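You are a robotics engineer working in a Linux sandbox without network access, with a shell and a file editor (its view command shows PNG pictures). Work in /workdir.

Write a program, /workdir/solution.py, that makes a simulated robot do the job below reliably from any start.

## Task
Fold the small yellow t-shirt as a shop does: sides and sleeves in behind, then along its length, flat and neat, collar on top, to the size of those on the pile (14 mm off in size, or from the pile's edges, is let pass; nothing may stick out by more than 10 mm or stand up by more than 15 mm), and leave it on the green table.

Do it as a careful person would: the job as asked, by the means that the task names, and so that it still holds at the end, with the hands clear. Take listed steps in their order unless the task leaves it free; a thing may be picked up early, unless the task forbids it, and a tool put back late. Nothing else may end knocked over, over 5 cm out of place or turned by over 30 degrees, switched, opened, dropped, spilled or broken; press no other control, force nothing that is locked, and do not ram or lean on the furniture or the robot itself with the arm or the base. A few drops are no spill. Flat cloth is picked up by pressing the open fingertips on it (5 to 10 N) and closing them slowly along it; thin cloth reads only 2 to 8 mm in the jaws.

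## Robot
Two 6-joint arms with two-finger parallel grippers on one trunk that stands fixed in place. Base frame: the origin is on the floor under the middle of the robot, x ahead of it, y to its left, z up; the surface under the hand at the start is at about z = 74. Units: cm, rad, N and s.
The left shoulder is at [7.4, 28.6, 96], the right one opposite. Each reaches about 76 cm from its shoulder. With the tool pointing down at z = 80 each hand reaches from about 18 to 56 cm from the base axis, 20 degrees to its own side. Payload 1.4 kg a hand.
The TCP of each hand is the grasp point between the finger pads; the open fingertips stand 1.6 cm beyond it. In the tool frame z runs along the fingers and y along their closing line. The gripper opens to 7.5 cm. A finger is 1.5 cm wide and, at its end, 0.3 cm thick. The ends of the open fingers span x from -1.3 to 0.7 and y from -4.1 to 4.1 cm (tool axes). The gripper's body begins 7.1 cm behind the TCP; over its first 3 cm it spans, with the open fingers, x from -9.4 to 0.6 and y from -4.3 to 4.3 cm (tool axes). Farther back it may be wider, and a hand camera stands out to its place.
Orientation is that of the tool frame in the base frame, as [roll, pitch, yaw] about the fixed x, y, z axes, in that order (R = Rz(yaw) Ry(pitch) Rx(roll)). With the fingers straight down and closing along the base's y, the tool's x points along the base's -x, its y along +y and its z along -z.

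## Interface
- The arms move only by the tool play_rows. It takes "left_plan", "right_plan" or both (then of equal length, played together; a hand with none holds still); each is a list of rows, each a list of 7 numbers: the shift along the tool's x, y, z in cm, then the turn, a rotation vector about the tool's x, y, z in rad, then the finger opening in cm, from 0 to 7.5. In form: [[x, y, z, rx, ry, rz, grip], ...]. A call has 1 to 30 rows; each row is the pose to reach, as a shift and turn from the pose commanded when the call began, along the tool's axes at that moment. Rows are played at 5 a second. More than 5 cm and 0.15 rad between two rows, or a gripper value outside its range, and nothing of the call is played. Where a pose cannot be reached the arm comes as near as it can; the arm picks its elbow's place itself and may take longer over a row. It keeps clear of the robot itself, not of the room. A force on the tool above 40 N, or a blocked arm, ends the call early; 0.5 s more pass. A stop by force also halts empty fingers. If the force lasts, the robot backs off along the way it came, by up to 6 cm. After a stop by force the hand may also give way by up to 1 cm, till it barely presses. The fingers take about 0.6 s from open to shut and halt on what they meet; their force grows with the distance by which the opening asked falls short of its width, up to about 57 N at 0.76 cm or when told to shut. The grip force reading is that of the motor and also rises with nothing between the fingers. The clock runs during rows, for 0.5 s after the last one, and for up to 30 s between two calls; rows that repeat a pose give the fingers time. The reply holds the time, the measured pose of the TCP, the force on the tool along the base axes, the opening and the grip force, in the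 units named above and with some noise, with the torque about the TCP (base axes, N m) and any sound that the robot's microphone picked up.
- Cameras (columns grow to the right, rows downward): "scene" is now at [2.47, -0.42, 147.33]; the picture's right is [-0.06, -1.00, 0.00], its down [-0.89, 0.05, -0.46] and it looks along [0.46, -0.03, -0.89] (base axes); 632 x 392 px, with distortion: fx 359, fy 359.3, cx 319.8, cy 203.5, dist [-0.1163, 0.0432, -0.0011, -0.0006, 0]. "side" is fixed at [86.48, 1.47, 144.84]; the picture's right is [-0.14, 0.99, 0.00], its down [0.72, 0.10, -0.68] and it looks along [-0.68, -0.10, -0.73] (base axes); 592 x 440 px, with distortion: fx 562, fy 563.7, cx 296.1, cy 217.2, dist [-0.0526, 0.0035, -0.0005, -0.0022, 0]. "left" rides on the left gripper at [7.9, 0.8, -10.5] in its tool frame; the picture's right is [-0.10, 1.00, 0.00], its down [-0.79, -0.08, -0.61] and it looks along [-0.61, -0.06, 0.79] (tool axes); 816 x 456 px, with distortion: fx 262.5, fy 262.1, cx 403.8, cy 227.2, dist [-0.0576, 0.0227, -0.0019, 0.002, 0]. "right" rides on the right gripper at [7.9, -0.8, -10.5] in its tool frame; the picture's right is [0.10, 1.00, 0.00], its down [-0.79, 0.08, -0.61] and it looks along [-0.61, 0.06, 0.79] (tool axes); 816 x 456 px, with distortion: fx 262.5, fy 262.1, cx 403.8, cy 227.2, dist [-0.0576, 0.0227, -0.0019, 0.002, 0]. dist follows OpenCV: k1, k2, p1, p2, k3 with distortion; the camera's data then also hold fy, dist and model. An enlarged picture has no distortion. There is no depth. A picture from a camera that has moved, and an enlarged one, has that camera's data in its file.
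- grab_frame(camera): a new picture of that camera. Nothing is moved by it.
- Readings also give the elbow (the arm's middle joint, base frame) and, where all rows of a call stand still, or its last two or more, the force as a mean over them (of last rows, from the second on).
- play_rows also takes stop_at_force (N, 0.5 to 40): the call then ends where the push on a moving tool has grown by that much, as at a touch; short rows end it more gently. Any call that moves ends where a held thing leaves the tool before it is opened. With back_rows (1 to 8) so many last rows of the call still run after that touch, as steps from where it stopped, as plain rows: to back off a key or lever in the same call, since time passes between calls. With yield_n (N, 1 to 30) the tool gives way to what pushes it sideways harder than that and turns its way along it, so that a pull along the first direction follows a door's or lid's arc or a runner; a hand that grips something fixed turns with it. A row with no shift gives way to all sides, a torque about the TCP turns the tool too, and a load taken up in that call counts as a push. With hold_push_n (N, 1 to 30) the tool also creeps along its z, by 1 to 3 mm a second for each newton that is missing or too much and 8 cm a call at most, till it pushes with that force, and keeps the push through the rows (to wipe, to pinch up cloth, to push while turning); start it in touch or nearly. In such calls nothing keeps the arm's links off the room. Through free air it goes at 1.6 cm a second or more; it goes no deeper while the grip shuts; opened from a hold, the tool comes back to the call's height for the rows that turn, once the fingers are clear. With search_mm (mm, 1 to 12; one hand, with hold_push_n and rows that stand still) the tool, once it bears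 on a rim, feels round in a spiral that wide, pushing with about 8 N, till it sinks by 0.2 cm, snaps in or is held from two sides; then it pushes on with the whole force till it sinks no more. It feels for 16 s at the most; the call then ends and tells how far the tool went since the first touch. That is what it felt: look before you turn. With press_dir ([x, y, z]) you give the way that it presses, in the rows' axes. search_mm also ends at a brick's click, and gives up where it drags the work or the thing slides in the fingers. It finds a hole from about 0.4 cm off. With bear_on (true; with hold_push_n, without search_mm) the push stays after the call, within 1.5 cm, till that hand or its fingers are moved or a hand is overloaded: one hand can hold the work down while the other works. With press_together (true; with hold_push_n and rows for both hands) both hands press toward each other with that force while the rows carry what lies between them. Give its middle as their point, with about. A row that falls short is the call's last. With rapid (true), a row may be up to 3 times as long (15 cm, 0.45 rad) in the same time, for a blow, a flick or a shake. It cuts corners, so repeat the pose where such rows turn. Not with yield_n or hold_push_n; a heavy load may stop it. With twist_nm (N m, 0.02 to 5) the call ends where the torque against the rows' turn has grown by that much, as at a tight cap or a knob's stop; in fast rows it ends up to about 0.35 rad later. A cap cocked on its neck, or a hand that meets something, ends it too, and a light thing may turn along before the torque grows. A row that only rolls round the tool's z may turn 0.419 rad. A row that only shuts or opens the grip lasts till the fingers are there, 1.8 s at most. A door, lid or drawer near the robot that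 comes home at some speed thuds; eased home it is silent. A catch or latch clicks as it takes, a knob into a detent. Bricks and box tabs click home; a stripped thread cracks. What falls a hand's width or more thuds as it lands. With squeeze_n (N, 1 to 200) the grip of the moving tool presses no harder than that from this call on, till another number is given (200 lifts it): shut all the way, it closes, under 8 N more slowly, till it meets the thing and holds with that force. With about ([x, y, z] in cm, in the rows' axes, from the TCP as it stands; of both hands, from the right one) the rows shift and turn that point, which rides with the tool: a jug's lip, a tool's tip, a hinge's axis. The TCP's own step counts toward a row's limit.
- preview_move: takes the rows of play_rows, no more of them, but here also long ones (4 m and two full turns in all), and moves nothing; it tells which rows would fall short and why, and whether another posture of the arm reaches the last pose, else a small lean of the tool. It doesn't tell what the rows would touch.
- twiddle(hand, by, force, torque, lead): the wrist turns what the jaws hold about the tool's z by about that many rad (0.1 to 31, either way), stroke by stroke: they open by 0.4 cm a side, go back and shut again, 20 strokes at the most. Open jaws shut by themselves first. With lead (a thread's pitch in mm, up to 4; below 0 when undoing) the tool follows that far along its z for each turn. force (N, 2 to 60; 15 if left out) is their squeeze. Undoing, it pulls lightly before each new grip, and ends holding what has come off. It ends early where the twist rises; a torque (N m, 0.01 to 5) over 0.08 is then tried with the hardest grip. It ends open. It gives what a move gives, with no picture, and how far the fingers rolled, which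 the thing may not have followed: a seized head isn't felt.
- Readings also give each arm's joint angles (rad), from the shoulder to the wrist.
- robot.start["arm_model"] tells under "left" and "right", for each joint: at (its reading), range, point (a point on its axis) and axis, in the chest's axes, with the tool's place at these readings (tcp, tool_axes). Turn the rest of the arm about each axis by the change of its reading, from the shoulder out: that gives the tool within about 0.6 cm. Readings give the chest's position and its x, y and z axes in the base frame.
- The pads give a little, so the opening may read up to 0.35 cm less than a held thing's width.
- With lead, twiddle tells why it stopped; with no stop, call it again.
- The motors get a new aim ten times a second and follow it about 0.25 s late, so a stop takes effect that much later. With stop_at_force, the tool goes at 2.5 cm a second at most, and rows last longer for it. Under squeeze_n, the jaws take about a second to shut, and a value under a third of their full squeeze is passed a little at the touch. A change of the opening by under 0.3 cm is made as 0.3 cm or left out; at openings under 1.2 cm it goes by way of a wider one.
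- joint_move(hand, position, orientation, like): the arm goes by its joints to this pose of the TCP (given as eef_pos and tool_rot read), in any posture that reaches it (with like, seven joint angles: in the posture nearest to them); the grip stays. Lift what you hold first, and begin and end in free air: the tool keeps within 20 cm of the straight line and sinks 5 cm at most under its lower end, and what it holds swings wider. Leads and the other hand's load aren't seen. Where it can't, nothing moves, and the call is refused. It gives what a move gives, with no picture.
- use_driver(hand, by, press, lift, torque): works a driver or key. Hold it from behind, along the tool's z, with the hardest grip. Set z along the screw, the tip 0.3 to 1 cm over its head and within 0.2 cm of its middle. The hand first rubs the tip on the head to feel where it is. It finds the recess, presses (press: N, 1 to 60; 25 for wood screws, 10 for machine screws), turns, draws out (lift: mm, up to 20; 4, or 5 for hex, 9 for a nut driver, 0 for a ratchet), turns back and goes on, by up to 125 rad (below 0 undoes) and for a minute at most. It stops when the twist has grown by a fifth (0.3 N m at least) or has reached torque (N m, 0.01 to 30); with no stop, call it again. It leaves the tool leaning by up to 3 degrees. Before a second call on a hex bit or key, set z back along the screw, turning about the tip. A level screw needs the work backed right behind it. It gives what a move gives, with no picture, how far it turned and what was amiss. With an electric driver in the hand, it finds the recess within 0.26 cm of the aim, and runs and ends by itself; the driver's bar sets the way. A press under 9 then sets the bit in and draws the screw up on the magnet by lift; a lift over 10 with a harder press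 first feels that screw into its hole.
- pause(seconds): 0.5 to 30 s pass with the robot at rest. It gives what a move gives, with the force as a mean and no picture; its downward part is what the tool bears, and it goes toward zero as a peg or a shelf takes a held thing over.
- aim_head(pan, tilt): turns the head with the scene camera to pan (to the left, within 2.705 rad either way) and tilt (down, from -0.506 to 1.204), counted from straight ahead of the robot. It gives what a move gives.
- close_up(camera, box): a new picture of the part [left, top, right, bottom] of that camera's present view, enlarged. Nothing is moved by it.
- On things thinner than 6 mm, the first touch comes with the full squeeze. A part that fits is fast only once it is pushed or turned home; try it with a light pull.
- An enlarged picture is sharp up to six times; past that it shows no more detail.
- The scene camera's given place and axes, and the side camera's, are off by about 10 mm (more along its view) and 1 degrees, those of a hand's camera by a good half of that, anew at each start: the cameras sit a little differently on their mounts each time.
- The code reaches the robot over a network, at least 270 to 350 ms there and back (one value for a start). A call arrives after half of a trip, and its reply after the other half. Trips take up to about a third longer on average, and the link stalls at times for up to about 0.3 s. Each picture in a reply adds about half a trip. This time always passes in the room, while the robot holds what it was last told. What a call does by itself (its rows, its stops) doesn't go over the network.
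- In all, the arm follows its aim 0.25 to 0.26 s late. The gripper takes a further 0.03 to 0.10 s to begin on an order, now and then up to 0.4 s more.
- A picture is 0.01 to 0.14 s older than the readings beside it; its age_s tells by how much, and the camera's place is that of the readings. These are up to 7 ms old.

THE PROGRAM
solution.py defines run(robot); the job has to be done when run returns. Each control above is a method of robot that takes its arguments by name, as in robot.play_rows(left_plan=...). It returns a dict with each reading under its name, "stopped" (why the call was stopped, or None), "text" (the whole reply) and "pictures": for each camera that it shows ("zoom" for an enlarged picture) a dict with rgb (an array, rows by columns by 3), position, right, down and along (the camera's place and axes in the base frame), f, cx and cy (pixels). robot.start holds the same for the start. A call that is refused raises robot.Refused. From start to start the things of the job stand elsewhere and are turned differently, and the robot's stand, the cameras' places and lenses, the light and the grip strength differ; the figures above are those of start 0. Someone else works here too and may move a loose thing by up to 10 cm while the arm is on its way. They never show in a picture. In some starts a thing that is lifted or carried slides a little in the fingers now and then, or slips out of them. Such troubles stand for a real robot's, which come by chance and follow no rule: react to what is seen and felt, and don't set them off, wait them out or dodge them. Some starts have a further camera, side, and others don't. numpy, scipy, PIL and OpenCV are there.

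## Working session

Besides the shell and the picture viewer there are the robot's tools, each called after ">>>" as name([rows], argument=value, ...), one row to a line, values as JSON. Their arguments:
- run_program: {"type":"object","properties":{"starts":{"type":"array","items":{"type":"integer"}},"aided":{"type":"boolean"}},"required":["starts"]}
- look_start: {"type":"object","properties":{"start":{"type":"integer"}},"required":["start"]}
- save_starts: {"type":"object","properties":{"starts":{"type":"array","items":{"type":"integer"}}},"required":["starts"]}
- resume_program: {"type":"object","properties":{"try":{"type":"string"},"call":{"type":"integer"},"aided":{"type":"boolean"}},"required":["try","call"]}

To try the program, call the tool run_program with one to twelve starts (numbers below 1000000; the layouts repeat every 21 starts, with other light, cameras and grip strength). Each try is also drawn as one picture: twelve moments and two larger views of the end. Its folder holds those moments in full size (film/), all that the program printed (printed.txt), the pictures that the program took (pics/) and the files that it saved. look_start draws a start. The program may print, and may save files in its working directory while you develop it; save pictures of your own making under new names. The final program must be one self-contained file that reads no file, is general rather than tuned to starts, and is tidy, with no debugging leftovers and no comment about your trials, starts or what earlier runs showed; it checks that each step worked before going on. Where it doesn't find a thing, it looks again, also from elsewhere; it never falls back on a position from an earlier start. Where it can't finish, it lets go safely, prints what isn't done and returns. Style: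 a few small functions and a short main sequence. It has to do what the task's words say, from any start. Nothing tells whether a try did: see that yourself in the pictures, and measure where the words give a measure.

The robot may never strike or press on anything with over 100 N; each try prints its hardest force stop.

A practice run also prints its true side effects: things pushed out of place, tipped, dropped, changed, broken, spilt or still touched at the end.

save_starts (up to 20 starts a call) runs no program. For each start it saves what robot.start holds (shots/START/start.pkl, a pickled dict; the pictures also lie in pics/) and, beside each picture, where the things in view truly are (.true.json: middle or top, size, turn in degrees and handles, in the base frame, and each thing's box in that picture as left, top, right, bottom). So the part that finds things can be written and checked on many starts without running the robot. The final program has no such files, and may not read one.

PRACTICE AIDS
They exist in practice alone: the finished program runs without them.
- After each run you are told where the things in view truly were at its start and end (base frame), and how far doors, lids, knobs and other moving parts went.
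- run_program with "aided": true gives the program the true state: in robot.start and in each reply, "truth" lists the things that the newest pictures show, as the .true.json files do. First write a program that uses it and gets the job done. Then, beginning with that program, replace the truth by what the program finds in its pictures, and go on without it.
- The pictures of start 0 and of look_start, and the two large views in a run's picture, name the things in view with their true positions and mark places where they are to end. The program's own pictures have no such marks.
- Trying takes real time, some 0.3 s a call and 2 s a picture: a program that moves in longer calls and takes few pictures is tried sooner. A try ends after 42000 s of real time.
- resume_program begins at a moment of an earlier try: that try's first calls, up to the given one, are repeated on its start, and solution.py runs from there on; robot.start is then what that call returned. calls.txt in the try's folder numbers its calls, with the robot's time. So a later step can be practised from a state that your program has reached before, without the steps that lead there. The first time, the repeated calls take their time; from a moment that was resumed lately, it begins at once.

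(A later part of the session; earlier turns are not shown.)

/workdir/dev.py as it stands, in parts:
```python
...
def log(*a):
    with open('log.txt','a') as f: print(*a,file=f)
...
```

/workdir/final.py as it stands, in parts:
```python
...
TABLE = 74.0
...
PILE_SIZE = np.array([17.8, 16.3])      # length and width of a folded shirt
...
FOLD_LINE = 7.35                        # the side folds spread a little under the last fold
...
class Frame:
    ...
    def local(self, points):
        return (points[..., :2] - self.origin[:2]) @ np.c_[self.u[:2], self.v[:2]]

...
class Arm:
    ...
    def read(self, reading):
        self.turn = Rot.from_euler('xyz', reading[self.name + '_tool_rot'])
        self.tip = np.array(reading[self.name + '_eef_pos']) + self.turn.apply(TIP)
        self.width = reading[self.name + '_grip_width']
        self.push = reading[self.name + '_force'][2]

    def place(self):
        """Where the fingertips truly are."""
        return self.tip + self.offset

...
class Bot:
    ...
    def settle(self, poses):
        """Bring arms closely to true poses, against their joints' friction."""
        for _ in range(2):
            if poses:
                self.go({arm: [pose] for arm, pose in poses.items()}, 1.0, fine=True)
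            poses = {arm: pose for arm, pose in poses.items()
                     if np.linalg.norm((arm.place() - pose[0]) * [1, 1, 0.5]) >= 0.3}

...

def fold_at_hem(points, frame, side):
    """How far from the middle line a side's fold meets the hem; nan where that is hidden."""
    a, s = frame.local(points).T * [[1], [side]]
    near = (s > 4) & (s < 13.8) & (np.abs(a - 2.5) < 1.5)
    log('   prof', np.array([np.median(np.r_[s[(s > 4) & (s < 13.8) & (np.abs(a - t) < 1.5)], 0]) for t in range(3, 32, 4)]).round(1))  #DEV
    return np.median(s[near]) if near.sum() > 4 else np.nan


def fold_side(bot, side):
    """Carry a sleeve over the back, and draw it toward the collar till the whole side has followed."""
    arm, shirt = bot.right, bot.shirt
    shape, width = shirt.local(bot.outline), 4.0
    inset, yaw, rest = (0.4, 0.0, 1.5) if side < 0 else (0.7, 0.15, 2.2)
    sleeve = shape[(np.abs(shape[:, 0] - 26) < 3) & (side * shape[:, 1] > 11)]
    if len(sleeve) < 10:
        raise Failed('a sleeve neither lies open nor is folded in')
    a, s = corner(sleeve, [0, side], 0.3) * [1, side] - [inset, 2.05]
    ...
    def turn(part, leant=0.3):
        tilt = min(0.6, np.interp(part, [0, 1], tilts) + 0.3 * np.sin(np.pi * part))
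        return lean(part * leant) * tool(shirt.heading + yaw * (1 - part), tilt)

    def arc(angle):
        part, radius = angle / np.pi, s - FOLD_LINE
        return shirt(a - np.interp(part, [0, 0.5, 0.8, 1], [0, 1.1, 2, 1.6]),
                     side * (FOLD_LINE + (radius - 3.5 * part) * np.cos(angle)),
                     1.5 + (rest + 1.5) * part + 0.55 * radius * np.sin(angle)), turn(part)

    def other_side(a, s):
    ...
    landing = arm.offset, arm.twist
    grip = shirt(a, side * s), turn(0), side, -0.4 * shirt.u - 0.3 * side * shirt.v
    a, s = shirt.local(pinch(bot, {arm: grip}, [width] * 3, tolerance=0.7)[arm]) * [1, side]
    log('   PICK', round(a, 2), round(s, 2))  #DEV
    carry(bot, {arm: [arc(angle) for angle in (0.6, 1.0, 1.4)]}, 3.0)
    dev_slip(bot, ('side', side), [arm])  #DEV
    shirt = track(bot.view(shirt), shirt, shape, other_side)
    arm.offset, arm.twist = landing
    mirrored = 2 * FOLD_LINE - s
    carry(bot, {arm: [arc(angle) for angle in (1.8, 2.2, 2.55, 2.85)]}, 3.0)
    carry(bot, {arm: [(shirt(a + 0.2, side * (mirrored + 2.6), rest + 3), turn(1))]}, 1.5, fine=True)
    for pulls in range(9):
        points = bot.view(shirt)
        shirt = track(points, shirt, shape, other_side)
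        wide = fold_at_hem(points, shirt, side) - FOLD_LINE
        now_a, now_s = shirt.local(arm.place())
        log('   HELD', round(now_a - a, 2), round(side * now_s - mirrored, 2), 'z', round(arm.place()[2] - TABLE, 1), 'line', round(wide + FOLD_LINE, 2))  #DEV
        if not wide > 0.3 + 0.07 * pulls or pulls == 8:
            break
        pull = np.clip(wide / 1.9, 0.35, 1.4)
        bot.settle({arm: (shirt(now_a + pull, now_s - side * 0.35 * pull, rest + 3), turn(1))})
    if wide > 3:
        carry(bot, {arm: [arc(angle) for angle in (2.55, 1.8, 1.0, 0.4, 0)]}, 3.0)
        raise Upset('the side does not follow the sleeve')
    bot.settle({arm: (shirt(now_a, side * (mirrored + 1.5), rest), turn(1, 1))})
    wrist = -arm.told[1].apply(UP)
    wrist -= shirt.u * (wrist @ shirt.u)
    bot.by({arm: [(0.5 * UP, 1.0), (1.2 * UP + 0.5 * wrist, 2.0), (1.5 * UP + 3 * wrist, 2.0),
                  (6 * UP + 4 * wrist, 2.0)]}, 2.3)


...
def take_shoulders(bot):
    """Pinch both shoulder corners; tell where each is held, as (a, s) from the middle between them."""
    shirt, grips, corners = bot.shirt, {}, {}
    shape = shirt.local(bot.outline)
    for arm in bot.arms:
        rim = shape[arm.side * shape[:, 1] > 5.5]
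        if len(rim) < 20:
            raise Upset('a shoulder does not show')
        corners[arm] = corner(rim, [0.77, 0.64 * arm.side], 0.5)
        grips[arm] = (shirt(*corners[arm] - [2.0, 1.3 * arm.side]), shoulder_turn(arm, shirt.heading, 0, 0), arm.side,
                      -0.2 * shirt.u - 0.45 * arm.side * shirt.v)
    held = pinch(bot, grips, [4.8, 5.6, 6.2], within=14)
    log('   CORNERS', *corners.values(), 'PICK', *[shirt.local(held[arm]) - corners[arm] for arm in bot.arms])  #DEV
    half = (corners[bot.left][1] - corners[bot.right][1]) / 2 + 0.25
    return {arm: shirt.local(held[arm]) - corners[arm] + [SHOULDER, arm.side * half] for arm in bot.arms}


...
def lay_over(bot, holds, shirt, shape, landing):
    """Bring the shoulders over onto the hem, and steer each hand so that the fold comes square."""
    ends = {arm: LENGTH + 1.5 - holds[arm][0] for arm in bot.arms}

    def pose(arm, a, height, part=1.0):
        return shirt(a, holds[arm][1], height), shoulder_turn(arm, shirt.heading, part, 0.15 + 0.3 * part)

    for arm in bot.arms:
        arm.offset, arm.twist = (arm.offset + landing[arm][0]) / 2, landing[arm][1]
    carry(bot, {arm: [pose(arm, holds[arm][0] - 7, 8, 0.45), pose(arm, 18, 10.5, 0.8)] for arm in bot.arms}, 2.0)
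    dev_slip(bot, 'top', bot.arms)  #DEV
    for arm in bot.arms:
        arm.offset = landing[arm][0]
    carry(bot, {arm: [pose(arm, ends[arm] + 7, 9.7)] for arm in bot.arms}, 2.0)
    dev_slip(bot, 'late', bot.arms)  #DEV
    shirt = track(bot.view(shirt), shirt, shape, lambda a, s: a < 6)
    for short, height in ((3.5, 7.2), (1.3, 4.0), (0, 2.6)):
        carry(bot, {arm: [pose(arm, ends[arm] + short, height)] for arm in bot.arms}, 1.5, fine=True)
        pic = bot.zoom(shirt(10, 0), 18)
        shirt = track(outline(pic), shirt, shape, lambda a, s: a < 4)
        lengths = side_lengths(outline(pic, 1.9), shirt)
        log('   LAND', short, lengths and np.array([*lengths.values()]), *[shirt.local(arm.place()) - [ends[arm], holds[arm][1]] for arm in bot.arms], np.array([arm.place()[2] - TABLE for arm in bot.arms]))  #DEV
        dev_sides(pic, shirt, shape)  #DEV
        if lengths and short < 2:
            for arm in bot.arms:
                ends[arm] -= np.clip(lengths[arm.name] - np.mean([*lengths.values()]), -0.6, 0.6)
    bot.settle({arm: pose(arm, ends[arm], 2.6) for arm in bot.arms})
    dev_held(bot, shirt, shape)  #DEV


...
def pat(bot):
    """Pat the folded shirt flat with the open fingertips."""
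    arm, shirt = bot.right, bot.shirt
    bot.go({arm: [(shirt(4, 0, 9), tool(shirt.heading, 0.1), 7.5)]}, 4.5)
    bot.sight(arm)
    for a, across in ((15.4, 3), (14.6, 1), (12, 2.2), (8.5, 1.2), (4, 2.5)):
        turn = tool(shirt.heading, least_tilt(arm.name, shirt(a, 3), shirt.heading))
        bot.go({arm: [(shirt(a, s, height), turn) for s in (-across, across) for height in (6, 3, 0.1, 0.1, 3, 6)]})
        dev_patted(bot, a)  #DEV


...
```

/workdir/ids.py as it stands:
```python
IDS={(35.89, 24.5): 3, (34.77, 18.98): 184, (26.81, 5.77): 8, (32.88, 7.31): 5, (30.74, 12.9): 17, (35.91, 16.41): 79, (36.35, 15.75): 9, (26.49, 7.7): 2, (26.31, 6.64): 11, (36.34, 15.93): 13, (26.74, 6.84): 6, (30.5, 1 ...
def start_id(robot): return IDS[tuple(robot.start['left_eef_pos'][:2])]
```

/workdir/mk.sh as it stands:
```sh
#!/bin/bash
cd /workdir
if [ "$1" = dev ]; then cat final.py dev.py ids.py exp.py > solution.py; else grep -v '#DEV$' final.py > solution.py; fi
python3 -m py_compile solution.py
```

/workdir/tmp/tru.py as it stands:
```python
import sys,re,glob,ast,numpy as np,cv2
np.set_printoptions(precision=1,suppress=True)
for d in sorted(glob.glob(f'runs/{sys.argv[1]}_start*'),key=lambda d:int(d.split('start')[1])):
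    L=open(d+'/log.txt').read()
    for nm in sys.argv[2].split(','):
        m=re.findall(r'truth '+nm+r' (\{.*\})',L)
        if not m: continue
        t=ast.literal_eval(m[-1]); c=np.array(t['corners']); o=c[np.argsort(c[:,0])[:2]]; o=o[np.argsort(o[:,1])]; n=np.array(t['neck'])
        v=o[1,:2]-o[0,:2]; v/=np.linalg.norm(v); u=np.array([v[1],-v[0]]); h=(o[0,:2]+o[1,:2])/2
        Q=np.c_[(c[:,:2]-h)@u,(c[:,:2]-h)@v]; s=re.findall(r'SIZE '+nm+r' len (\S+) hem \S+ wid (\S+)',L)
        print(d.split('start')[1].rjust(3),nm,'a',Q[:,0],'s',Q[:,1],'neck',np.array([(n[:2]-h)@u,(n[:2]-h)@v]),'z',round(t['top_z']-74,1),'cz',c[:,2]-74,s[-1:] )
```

View /workdir/tmp/a.png

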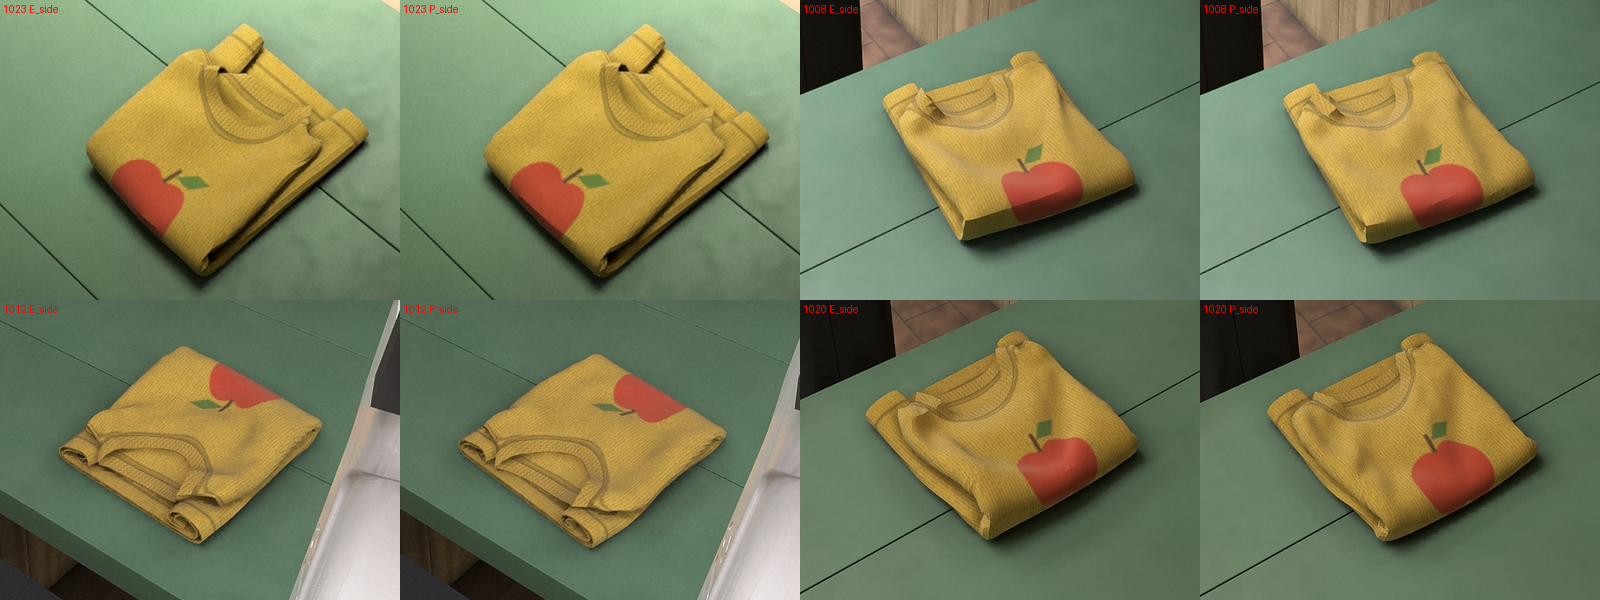

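```bash
cd /workdir; python3 - <<'E'
s=open('final.py').read()
def rep(a,b):
    global s
    assert s.count(a)==1,(s.count(a),a)
    s=s.replace(a,b)
rep("((15.4, 3), (14.6, 1), (12, 2.2), (8.5, 1.2), (4, 2.5))","((15.4, 3), (14.6, 1), (12, 2.2), (9, 1.2), (6, 1.4), (4, 2.4))")
rep("arm.side * half]","arm.side * half + 0.15]")
rep("""            for arm in bot.arms:
                ends[arm] -= np.clip(lengths[arm.name] - np.mean([*lengths.values()]), -0.6, 0.6)
""","""            mean = np.mean([*lengths.values()])
            surplus = np.clip(1.5 * (mean - PILE_SIZE[0] + 0.1), -0.9, 0.9) if short else 0
            for arm in bot.arms:
                ends[arm] -= surplus + np.clip(lengths[arm.name] - mean, -0.6, 0.6)
""")
rep("so that the fold comes square.","so that the fold comes square and in place.")
i=s.index("def fold_at_hem"); j=s.index("def fold_side")
s=s[:i]+'''def fold_widths(points, frame, side):
    """How far a side's fold lies outside its line, at the hem and under the sleeve; 0 where it is hidden."""
    a, s = frame.local(points).T * [[1], [side]]
    log('   prof', np.array([np.median(np.r_[s[(s > 4) & (s < 13.8) & (np.abs(a - t) < 1.5)], 0]) for t in range(3, 32, 4)]).round(1))  #DEV
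    parts = [s[(s > 4) & (s < 13.8) & (np.abs(a - place) < 1.5)] for place in (2.5, 23)]
    return [np.median(part) - FOLD_LINE if len(part) > 4 else 0 for part in parts]


'''+s[j:]
rep("""        part, radius = angle / np.pi, s - FOLD_LINE
        return shirt(a - np.interp(part, [0, 0.5, 0.8, 1], [0, 1.1, 2, 1.6]),
                     side * (FOLD_LINE + (radius - 3.5 * part) * np.cos(angle)),
                     1.5 + (rest + 1.5) * part + 0.55 * radius * np.sin(angle)), turn(part)
""","""        part, radius = angle / np.pi, s - FOLD_LINE
        return shirt(a - np.interp(part, [0, 0.5, 0.8, 1], [0, 1.1, 2, 1.6]),
                     side * (FOLD_LINE + radius * (1 - 0.29 * part) * np.cos(angle)),
                     1.5 + (rest + 0.25 * radius - 1.5) * part + 0.55 * radius * np.sin(angle)), turn(part)
""")
rep("""    mirrored = 2 * FOLD_LINE - s
""","""    flap = s - FOLD_LINE
    end, height = FOLD_LINE - 0.875 * flap, rest + 0.25 * flap
""")
rep("shirt(a + 0.2, side * (mirrored + 2.6), rest + 3)","shirt(a + 0.2, side * (end + 0.09 * flap), height)")
rep("""        wide = fold_at_hem(points, shirt, side) - FOLD_LINE
""","""        at_hem, at_sleeve = fold_widths(points, shirt, side)
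""")
rep("round(side * now_s - mirrored, 2), 'z', round(arm.place()[2] - TABLE, 1), 'line', round(wide + FOLD_LINE, 2))","round(side * now_s - FOLD_LINE + flap, 2), 'z', round(arm.place()[2] - TABLE, 1), 'line', round(at_hem + FOLD_LINE, 2), round(at_sleeve + FOLD_LINE, 2))")
rep("""        if not wide > 0.3 + 0.07 * pulls or pulls == 8:
            break
        pull = np.clip(wide / 1.9, 0.35, 1.4)
        bot.settle({arm: (shirt(now_a + pull, now_s - side * 0.35 * pull, rest + 3), turn(1))})
    if wide > 3:
""","""        if max(at_hem, at_sleeve - 0.3) < 0.3 + 0.07 * pulls or pulls == 8:
            break
        if at_hem > at_sleeve - 0.3:
            pull = np.clip(at_hem / 1.9, 0.35, 1.4)
            inward = 0.35 * pull
        else:
            pull, inward = 0, min(1.5 * at_sleeve, 2)
            end -= inward
        bot.settle({arm: (shirt(now_a + pull, now_s - side * inward, height), turn(1))})
    if at_hem > 3:
""")
rep("shirt(now_a, side * (mirrored + 1.5), rest)","shirt(now_a, side * end, rest)")
open('final.py','w').write(s)
d=open('dev.py').read().replace("fold_at_hem","fold_widths"); open('dev.py','w').write(d)
E
./mk.sh dev && timeout 500 python3 tmp/mock.py | tail -3; cp final.py tmp/final_023.py; sed -n '/^def fold_side/,/^def shoulder_turn/p' final.py | grep -v DEV
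```

```text
Folded to 16.8 x 15.8 cm.
190.59999999999997
def fold_side(bot, side):
    """Carry a sleeve over the back, and draw it toward the collar till the whole side has followed."""
    arm, shirt = bot.right, bot.shirt
    shape, width = shirt.local(bot.outline), 4.0
    inset, yaw, rest = (0.4, 0.0, 1.5) if side < 0 else (0.7, 0.15, 2.2)
    sleeve = shape[(np.abs(shape[:, 0] - 26) < 3) & (side * shape[:, 1] > 11)]
    if len(sleeve) < 10:
        raise Failed('a sleeve neither lies open nor is folded in')
    a, s = corner(sleeve, [0, side], 0.3) * [1, side] - [inset, 2.05]

    def lean(part):
        return Rot.from_rotvec(shirt.u * side * 0.45 * part)

    def turn(part, leant=0.3):
        tilt = min(0.6, np.interp(part, [0, 1], tilts) + 0.3 * np.sin(np.pi * part))
        return lean(part * leant) * tool(shirt.heading + yaw * (1 - part), tilt)

    def arc(angle):
        part, radius = angle / np.pi, s - FOLD_LINE
        return shirt(a - np.interp(part, [0, 0.5, 0.8, 1], [0, 1.1, 2, 1.6]),
                     side * (FOLD_LINE + radius * (1 - 0.29 * part) * np.cos(angle)),
                     1.5 + (rest + 0.25 * radius - 1.5) * part + 0.55 * radius * np.sin(angle)), turn(part)

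    def other_side(a, s):
        return side * s < 5

    tilts = [least_tilt(arm.name, shirt(a, side * (s + 2), 1), shirt.heading + yaw),
             least_tilt(arm.name, shirt(a + 1.5, side * (2 * FOLD_LINE - s), 3), shirt.heading, lean(1), 0.5)]
    bot.go({arm: [(shirt(a, side * (2 * FOLD_LINE - s), 9), turn(1, 0.6), width)]}, 4.5)
    bot.sight(arm)
    landing = arm.offset, arm.twist
    grip = shirt(a, side * s), turn(0), side, -0.4 * shirt.u - 0.3 * side * shirt.v
    a, s = shirt.local(pinch(bot, {arm: grip}, [width] * 3, tolerance=0.7)[arm]) * [1, side]
    carry(bot, {arm: [arc(angle) for angle in (0.6, 1.0, 1.4)]}, 3.0)
    shirt = track(bot.view(shirt), shirt, shape, other_side)
    arm.offset, arm.twist = landing
    flap = s - FOLD_LINE
    end, height = FOLD_LINE - 0.875 * flap, rest + 0.25 * flap
    carry(bot, {arm: [arc(angle) for angle in (1.8, 2.2, 2.55, 2.85)]}, 3.0)
    carry(bot, {arm: [(shirt(a + 0.2, side * (end + 0.09 * flap), height), turn(1))]}, 1.5, fine=True)
    for pulls in range(9):
        points = bot.view(shirt)
        shirt = track(points, shirt, shape, other_side)
        at_hem, at_sleeve = fold_widths(points, shirt, side)
        now_a, now_s = shirt.local(arm.place())
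        if max(at_hem, at_sleeve - 0.3) < 0.3 + 0.07 * pulls or pulls == 8:
            break
        if at_hem > at_sleeve - 0.3:
            pull = np.clip(at_hem / 1.9, 0.35, 1.4)
            inward = 0.35 * pull
        else:
            pull, inward = 0, min(1.5 * at_sleeve, 2)
            end -= inward
        bot.settle({arm: (shirt(now_a + pull, now_s - side * inward, height), turn(1))})
    if at_hem > 3:
        carry(bot, {arm: [arc(angle) for angle in (2.55, 1.8, 1.0, 0.4, 0)]}, 3.0)
        raise Upset('the side does not follow the sleeve')
    bot.settle({arm: (shirt(now_a, side * end, rest), turn(1, 1))})
    wrist = -arm.told[1].apply(UP)
    wrist -= shirt.u * (wrist @ shirt.u)
    bot.by({arm: [(0.5 * UP, 1.0), (1.2 * UP + 0.5 * wrist, 2.0), (1.5 * UP + 3 * wrist, 2.0),
                  (6 * UP + 4 * wrist, 2.0)]}, 2.3)


def shoulder_turn(arm, heading, part, lean):
```

>>> run_program(starts=[1032,1035,1036,1039,1042,1043,1045,1047,1030,1040,11,1], aided=true)

```text
start 1032: the program ran to its end; ended at 236 s after 143 calls; force stops 0; side effects: none; picture: runs/023_start1032/film.png
truly, at the start (base frame, cm): green table top [64.0, -20.0, 74.0], turned -90.0 degrees; small yellow t-shirt middle [52.7, -7.8, 74.2], its own corners (two of the hem, then the upper outer ends) [[33.0, -19.0, 74.2], [36.2, 7.7, 74.5], [63.9, 11.9, 74.3], [58.9, -29.7, 74.3]], the middle of its top edge [68.6, -9.8, 74.2], 100% lying open
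truly, at the end (base frame, cm): green table top [64.0, -20.0, 74.0], turned -90.0 degrees; small yellow t-shirt middle [45.4, -4.7, 75.3], its own corners (two of the hem, then the upper outer ends) [[36.5, -11.1, 74.7], [36.0, 0.3, 74.7], [46.1, -2.9, 74.5], [43.3, -2.3, 76.0]], the middle of its top edge [38.1, -5.2, 74.6], 30% lying open; folded teal t-shirt middle [50.2, -47.1, 77.0], turned -120.0 degrees; folded white t-shirt middle [50.5, -48.2, 75.0], turned -123.0 degrees
Folded to 17.1 x 17.1 cm.

start 1035: the program ran to its end; ended at 215 s after 139 calls; force stops 0; side effects: none; picture: runs/023_start1035/film.png
truly, at the start (base frame, cm): green table top [69.0, -30.0, 74.0], turned -90.0 degrees; small yellow t-shirt middle [57.9, -21.1, 74.2], its own corners (two of the hem, then the upper outer ends) [[43.3, -38.4, 74.2], [37.2, -12.2, 74.5], [61.7, 1.2, 74.3], [71.3, -39.5, 74.3]], the middle of its top edge [73.6, -17.4, 74.2], 100% lying open; folded teal t-shirt middle [48.0, -54.6, 77.0], turned -101.0 degrees
truly, at the end (base frame, cm): green table top [69.0, -30.0, 74.0], turned -90.0 degrees; small yellow t-shirt middle [45.6, 2.2, 75.2], its own corners (two of the hem, then the upper outer ends) [[34.7, -1.1, 75.3], [36.4, 6.6, 74.6], [45.9, -0.8, 74.8], [44.9, 5.1, 75.3]], the middle of its top edge [38.3, 2.7, 74.6], 29% lying open; folded teal t-shirt middle [48.0, -54.6, 77.0], turned -101.0 degrees; folded white t-shirt middle [48.6, -56.3, 75.0], turned -104.0 degrees
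Folded to 17.5 x 16.2 cm.

start 1036: the program ran to its end; ended at 223 s after 139 calls; force stops 0; side effects: none; picture: runs/023_start1036/film.png
truly, at the start (base frame, cm): green table top [64.0, -20.0, 74.0], turned -90.0 degrees; small yellow t-shirt middle [51.5, -11.9, 74.2], its own corners (two of the hem, then the upper outer ends) [[33.7, -25.9, 74.2], [32.8, 1.0, 74.5], [59.6, 9.3, 74.3], [60.9, -32.5, 74.3]], the middle of its top edge [67.5, -11.4, 74.2], 100% lying open
truly, at the end (base frame, cm): green table top [64.0, -20.0, 74.0], turned -90.0 degrees; small yellow t-shirt middle [45.2, 2.2, 75.2], its own corners (two of the hem, then the upper outer ends) [[35.5, -3.5, 74.7], [35.7, 7.1, 74.7], [45.7, -0.3, 74.8], [44.7, 6.9, 75.5]], the middle of its top edge [37.7, 1.6, 74.6], 28% lying open; folded teal t-shirt middle [46.0, -50.9, 77.0], turned -116.0 degrees; folded white t-shirt middle [46.3, -52.2, 75.0], turned -118.0 degrees
Folded to 17.4 x 15.7 cm.

start 1039: the program ran to its end; ended at 226 s after 142 calls; force stops 0; side effects: none; picture: runs/023_start1039/film.png
truly, at the start (base frame, cm): green table top [69.0, -25.0, 74.0], turned -90.0 degrees; small yellow t-shirt middle [60.0, -14.9, 74.2], its own corners (two of the hem, then the upper outer ends) [[41.0, -27.3, 74.2], [42.6, -0.4, 74.5], [70.0, 5.4, 74.3], [67.4, -36.3, 74.3]], the middle of its top edge [76.0, -15.9, 74.2], 100% lying open
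truly, at the end (base frame, cm): green table top [69.0, -25.0, 74.0], turned -90.0 degrees; small yellow t-shirt middle [49.5, -2.0, 75.2], its own corners (two of the hem, then the upper outer ends) [[39.7, -7.5, 74.8], [40.2, 3.5, 74.6], [51.2, -1.6, 74.5], [47.8, 0.2, 76.1]], the middle of its top edge [42.2, -1.9, 74.6], 30% lying open; folded teal t-shirt middle [51.1, -51.1, 77.0], turned -101.0 degrees; folded white t-shirt middle [51.8, -52.8, 75.0], turned -104.0 degrees
Folded to 17.6 x 17.1 cm.

start 1042: the program ran to its end; ended at 215 s after 140 calls; force stops 0; side effects: none; picture: runs/023_start1042/film.png
truly, at the start (base frame, cm): green table top [64.0, -20.0, 74.0], turned -90.0 degrees; small yellow t-shirt middle [54.9, -9.4, 74.2], its own corners (two of the hem, then the upper outer ends) [[35.6, -21.4, 74.2], [37.8, 5.4, 74.5], [65.2, 10.7, 74.3], [62.0, -31.0, 74.3]], the middle of its top edge [70.9, -10.7, 74.2], 100% lying open
truly, at the end (base frame, cm): green table top [64.0, -20.0, 74.0], turned -90.0 degrees; small yellow t-shirt middle [46.4, -3.4, 75.2], its own corners (two of the hem, then the upper outer ends) [[36.4, -8.1, 74.7], [37.2, 0.8, 74.9], [49.6, -3.6, 74.9], [44.8, -0.6, 76.0]], the middle of its top edge [38.9, -3.0, 74.6], 29% lying open; folded teal t-shirt middle [55.6, -51.1, 77.0], turned -79.0 degrees; folded white t-shirt middle [56.7, -51.1, 75.0], turned -81.0 degrees
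Folded to 17.3 x 16.1 cm.

start 1043: the program ran to its end; ended at 219 s after 137 calls; force stops 0; side effects: none; picture: runs/023_start1043/film.png
truly, at the start (base frame, cm): green table top [64.0, -15.0, 74.0], turned -90.0 degrees; small yellow t-shirt middle [57.0, -6.2, 74.2], its own corners (two of the hem, then the upper outer ends) [[37.3, -17.5, 74.2], [40.5, 9.3, 74.5], [68.1, 13.5, 74.3], [63.2, -28.0, 74.3]], the middle of its top edge [72.9, -8.1, 74.2], 100% lying open; folded teal t-shirt middle [45.5, -41.8, 77.0], turned -121.0 degrees; folded white t-shirt middle [45.7, -42.8, 75.0], turned -124.0 degrees
truly, at the end (base frame, cm): green table top [64.0, -15.0, 74.0], turned -90.0 degrees; small yellow t-shirt middle [45.2, -0.3, 75.2], its own corners (two of the hem, then the upper outer ends) [[35.5, -3.7, 75.6], [36.5, 5.6, 74.7], [47.4, -1.6, 74.5], [43.9, 3.0, 75.7]], the middle of its top edge [37.7, 0.8, 74.6], 29% lying open; folded teal t-shirt middle [45.5, -41.8, 77.0], turned -121.0 degrees; folded white t-shirt middle [45.7, -42.8, 75.0], turned -124.0 degrees
Folded to 17.2 x 16.4 cm.

start 1045: the program ran to its end; ended at 217 s after 140 calls; force stops 0; side effects: none; picture: runs/023_start1045/film.png
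truly, at the start (base frame, cm): green table top [64.0, -20.0, 74.0], turned -90.0 degrees; small yellow t-shirt middle [50.0, -11.8, 74.2], its own corners (two of the hem, then the upper outer ends) [[31.6, -25.1, 74.2], [31.9, 1.9, 74.5], [59.0, 9.0, 74.3], [58.5, -32.8, 74.3]], the middle of its top edge [66.0, -12.0, 74.2], 100% lying open
truly, at the end (base frame, cm): green table top [64.0, -20.0, 74.0], turned -90.0 degrees; small yellow t-shirt middle [45.0, -0.9, 75.2], its own corners (two of the hem, then the upper outer ends) [[35.6, -6.8, 74.7], [35.5, 4.1, 74.7], [45.4, -2.9, 74.5], [43.4, 2.8, 76.0]], the middle of its top edge [37.5, -1.0, 74.6], 28% lying open; folded teal t-shirt middle [49.3, -50.8, 77.0], turned -101.0 degrees; folded white t-shirt middle [49.9, -52.6, 75.0], turned -104.0 degrees
Folded to 17.2 x 16.1 cm.

start 1047: the program ran to its end; ended at 278 s after 172 calls; force stops 0; side effects: none; picture: runs/023_start1047/film.png
truly, at the start (base frame, cm): green table top [64.0, -15.0, 74.0], turned -90.0 degrees; small yellow t-shirt middle [53.3, -7.4, 74.2], its own corners (two of the hem, then the upper outer ends) [[34.7, -20.3, 74.2], [35.5, 6.6, 74.5], [62.7, 13.2, 74.3], [61.4, -28.6, 74.3]], the middle of its top edge [69.3, -7.9, 74.2], 100% lying open; folded teal t-shirt middle [43.8, -46.0, 77.0], turned -85.0 degrees; folded white t-shirt middle [44.9, -46.5, 75.0], turned -87.0 degrees
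truly, at the end (base frame, cm): green table top [64.0, -15.0, 74.0], turned -90.0 degrees; small yellow t-shirt middle [44.7, -0.4, 75.2], its own corners (two of the hem, then the upper outer ends) [[35.8, -0.2, 75.6], [38.0, 6.3, 74.6], [42.3, -1.6, 75.0], [40.5, -0.9, 75.2]], the middle of its top edge [37.2, 0.7, 74.6], 31% lying open; folded teal t-shirt middle [43.8, -46.0, 77.0], turned -85.0 degrees; folded white t-shirt middle [44.9, -46.5, 75.0], turned -87.0 degrees
Not done: the shirt is folded, but not square and neat.

start 1030: the program ran to its end; ended at 218 s after 138 calls; force stops 0; side effects: none; picture: runs/023_start1030/film.png
truly, at the start (base frame, cm): green table top [59.0, -30.0, 74.0], turned -90.0 degrees; small yellow t-shirt middle [46.5, -22.3, 74.2], its own corners (two of the hem, then the upper outer ends) [[30.6, -38.5, 74.2], [26.4, -11.9, 74.5], [51.8, -0.3, 74.3], [58.4, -41.6, 74.3]], the middle of its top edge [62.3, -19.8, 74.2], 100% lying open
truly, at the end (base frame, cm): green table top [59.0, -30.0, 74.0], turned -90.0 degrees; small yellow t-shirt middle [42.9, 1.1, 75.1], its own corners (two of the hem, then the upper outer ends) [[33.3, -2.0, 75.4], [33.2, 5.6, 74.7], [42.7, -2.4, 74.9], [41.1, 5.0, 75.9]], the middle of its top edge [35.7, -0.9, 75.3], 28% lying open; folded teal t-shirt middle [48.2, -60.0, 77.0], turned -94.0 degrees; folded white t-shirt middle [49.0, -61.3, 75.0], turned -96.0 degrees
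Folded to 17.4 x 16.0 cm.

start 1040: the program ran to its end; ended at 227 s after 146 calls; force stops 0; side effects: none; picture: runs/023_start1040/film.png
truly, at the start (base frame, cm): green table top [69.0, -30.0, 74.0], turned -90.0 degrees; small yellow t-shirt middle [55.9, -21.4, 74.2], its own corners (two of the hem, then the upper outer ends) [[40.6, -38.1, 74.2], [35.5, -11.7, 74.5], [60.6, 0.8, 74.3], [68.5, -40.3, 74.3]], the middle of its top edge [71.7, -18.4, 74.2], 100% lying open; folded teal t-shirt middle [47.9, -51.8, 77.0], turned -85.0 degrees; folded white t-shirt middle [49.1, -52.3, 75.0], turned -87.0 degrees
truly, at the end (base frame, cm): green table top [69.0, -30.0, 74.0], turned -90.0 degrees; small yellow t-shirt middle [47.7, -3.0, 75.2], its own corners (two of the hem, then the upper outer ends) [[39.0, -9.2, 74.7], [37.4, 0.5, 74.7], [47.7, -5.1, 74.5], [45.8, 1.1, 75.7]], the middle of its top edge [40.7, -4.4, 74.6], 29% lying open; folded teal t-shirt middle [47.9, -51.8, 77.0], turned -85.0 degrees; folded white t-shirt middle [49.1, -52.3, 75.0], turned -87.0 degrees
Folded to 17.4 x 16.4 cm.

start 11: the program ran to its end; ended at 249 s after 160 calls; force stops 0; side effects: none; picture: runs/023_start11/film.png
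truly, at the start (base frame, cm): green table top [69.0, -30.0, 74.0], turned -90.0 degrees; small yellow t-shirt middle [55.9, -21.4, 74.2], its own corners (two of the hem, then the upper outer ends) [[40.6, -38.1, 74.2], [35.5, -11.7, 74.5], [60.6, 0.8, 74.3], [68.5, -40.3, 74.3]], the middle of its top edge [71.7, -18.4, 74.2], 100% lying open; folded teal t-shirt middle [47.9, -51.8, 77.0], turned -85.0 degrees; folded white t-shirt middle [49.1, -52.3, 75.0], turned -87.0 degrees
truly, at the end (base frame, cm): green table top [69.0, -30.0, 74.0], turned -90.0 degrees; small yellow t-shirt middle [46.3, -3.2, 75.2], its own corners (two of the hem, then the upper outer ends) [[37.4, -8.2, 75.1], [36.7, -0.8, 74.7], [50.3, -2.6, 75.1], [47.2, -3.6, 75.8]], the middle of its top edge [38.5, -2.9, 74.6], 30% lying open; folded teal t-shirt middle [47.9, -51.8, 77.0], turned -85.0 degrees; folded white t-shirt middle [49.1, -52.3, 75.0], turned -87.0 degrees
Looking again: the cloth slipped from the fingers.
Folded to 17.0 x 16.9 cm.

start 1: the program ran to its end; ended at 259 s after 174 calls; force stops 0; side effects: none; picture: runs/023_start1/film.png
truly, at the start (base frame, cm): green table top [59.0, -30.0, 74.0], turned -90.0 degrees; small yellow t-shirt middle [46.5, -22.3, 74.2], its own corners (two of the hem, then the upper outer ends) [[30.6, -38.5, 74.2], [26.4, -11.9, 74.5], [51.8, -0.3, 74.3], [58.4, -41.6, 74.3]], the middle of its top edge [62.3, -19.8, 74.2], 100% lying open
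truly, at the end (base frame, cm): green table top [59.0, -30.0, 74.0], turned -90.0 degrees; small yellow t-shirt middle [43.5, -0.2, 75.2], its own corners (two of the hem, then the upper outer ends) [[34.3, -6.8, 74.7], [33.9, 3.5, 75.3], [45.8, 2.4, 75.6], [44.2, 3.1, 74.5]], the middle of its top edge [35.6, -0.9, 74.6], 30% lying open; folded teal t-shirt middle [48.2, -60.0, 77.0], turned -94.0 degrees; folded white t-shirt middle [49.0, -61.3, 75.0], turned -96.0 degrees
Looking again: the cloth slipped from the fingers.
Folded to 17.1 x 16.9 cm.
```

```bash
cd /workdir && cat mk.sh && wc -l final.py && python3 tmp/tru.py 023 E,P; ls runs | tail -15
```

```text
#!/bin/bash
cd /workdir
if [ "$1" = dev ]; then cat final.py dev.py ids.py exp.py > solution.py; else grep -v '#DEV$' final.py > solution.py; fi
python3 -m py_compile solution.py
908 final.py
  1 E a [16.4 -0.   0.  16.6] s [ 7.8  8.1 -8.1 -7.4] neck [2.1 0. ] z 4.6 cz [2.9 1.1 1.2 1.4] [('17.4', '16.7')]
  1 P a [16.3 -0.  -0.  16.6] s [ 7.7  8.2 -8.2 -7.6] neck [ 1.7 -0.1] z 3.8 cz [1.8 1.1 1.1 1. ] [('17.1', '16.9')]
 11 E a [17.   0.   0.  16.6] s [ 7.8  8.  -8.  -7.8] neck [2.2 1.4] z 3.7 cz [1.4 0.2 1.1 0.9] [('17.2', '16.8')]
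 11 P a [16.9  0.  -0.  16.7] s [ 8.   8.  -8.  -7.6] neck [1.8 1.2] z 3.0 cz [0.5 0.2 1.  0.8] [('17.0', '16.9')]
1030 E a [16.4  0.  -0.  17.5] s [ 7.7  7.3 -7.3 -6.7] neck [ 2.4 -1.2] z 3.3 cz [0.7 1.1 0.2 1.5] [('17.5', '15.8')]
1030 P a [16.6  0.   0.  17.5] s [ 7.5  7.3 -7.3 -6.8] neck [ 2.3 -1.3] z 3.1 cz [0.7 1.1 0.2 1.2] [('17.4', '15.9')]
1032 E a [17.  -0.  -0.  16.8] s [ 7.8  7.7 -7.7 -7.7] neck [ 2.7 -0.2] z 4.0 cz [0.6 0.8 1.3 2. ] [('17.2', '17.2')]
1032 P a [17.  -0.  -0.  16.9] s [ 7.7  7.8 -7.8 -7.7] neck [ 2.1 -0.2] z 3.6 cz [0.5 0.7 1.3 1.9] [('17.1', '17.2')]
1035 E a [-0.  -0.  16.9 17.1] s [ 7.8 -7.8 -6.8  7.6] neck [2.7 0.2] z 3.7 cz [0.3 1.2 1.9 0.2] [('17.4', '16.2')]
1035 P a [ 0.  -0.  17.2 17.1] s [ 7.8 -7.8 -6.7  7.8] neck [2.7 0.1] z 3.2 cz [0.3 1.2 1.7 0.3] [('17.5', '16.1')]
1036 E a [15.9  0.   0.  16.9] s [ 7.6  7.7 -7.7 -7.4] neck [ 2.6 -0.5] z 4.1 cz [2.9 0.8 0.2 0.6] [('17.4', '15.6')]
1036 P a [16.6  0.   0.  16.9] s [ 7.6  7.7 -7.7 -7.4] neck [ 2.4 -0.6] z 3.3 cz [2.4 0.8 1.2 0.5] [('17.4', '15.7')]
1039 E a [16.5 -0.   0.  16.8] s [ 7.6  7.8 -7.8 -7.6] neck [2.8 0.6] z 4.1 cz [1.1 0.7 1.2 1.8] [('17.6', '16.9')]
1039 P a [16.8  0.   0.  17.1] s [ 7.8  7.8 -7.8 -7.4] neck [2.7 0.6] z 3.2 cz [1.7 0.6 1.2 1.4] [('17.6', '17.1')]
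1040 E a [17.3 -0.  -0.  16.8] s [ 6.6  7.6 -7.6 -7.8] neck [2.4 0.1] z 3.5 cz [2.  0.8 0.2 1.8] [('17.8', '16.0')]
1040 P a [17.6  0.  -0.  17.2] s [ 7.   7.6 -7.6 -7.5] neck [ 2.6 -0.1] z 2.9 cz [1.1 0.8 0.2 1.6] [('17.4', '16.3')]
1042 E a [ 0.   0.  16.9 16.8] s [ 7.8 -7.8 -6.9  7.6] neck [2.4 0.1] z 3.8 cz [0.2 0.5 1.9 1. ] [('17.3', '15.9')]
1042 P a [-0.  -0.  17.2 16.8] s [ 7.8 -7.8 -6.8  7.7] neck [ 2.2 -0.3] z 3.1 cz [0.2 0.4 1.6 1. ] [('17.3', '16.1')]
1043 E a [17.  -0.  -0.  16.3] s [ 7.7  7.6 -7.6 -6.8] neck [2.2 1.3] z 4.3 cz [1.6 0.2 1.  1.8] [('17.1', '16.2')]
1043 P a [-0.   0.  16.5 17. ] s [ 7.7 -7.7 -6.8  7.7] neck [1.9 1.3] z 3.2 cz [0.2 0.6 1.3 1.8] [('17.2', '16.4')]
1045 E a [16.7 -0.   0.  17. ] s [ 7.7  7.4 -7.4 -6.8] neck [2.2 0.7] z 3.5 cz [1.8 0.2 1.2 0.7] [('17.1', '16.0')]
1045 P a [17.   0.   0.  17.1] s [ 7.6  7.5 -7.5 -6.9] neck [2.2 0.4] z 3.1 cz [1.7 1.2 1.2 0.6] [('17.2', '16.1')]
1047 E a [ 0.  -0.  16.8 16.4] s [ 7.3 -7.3 -7.2  8.3] neck [ 1.8 -0.6] z 3.8 cz [0.6 0.2 0.6 1.8] [('17.5', '18.8')]
1047 P a [ 0.   0.  13.1 16.3] s [ 9.5 -9.5 -8.4  6.6] neck [-0.3  1.2] z 3.4 cz [0.5 0.8 0.4 1.7] [('17.5', '19.2')]
022_start1025
022_start1027
022_start11
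023_start1
023_start1030
023_start1032
023_start1035
023_start1036
023_start1039
023_start1040
023_start1042
023_start1043
023_start1045
023_start1047
023_start11
```

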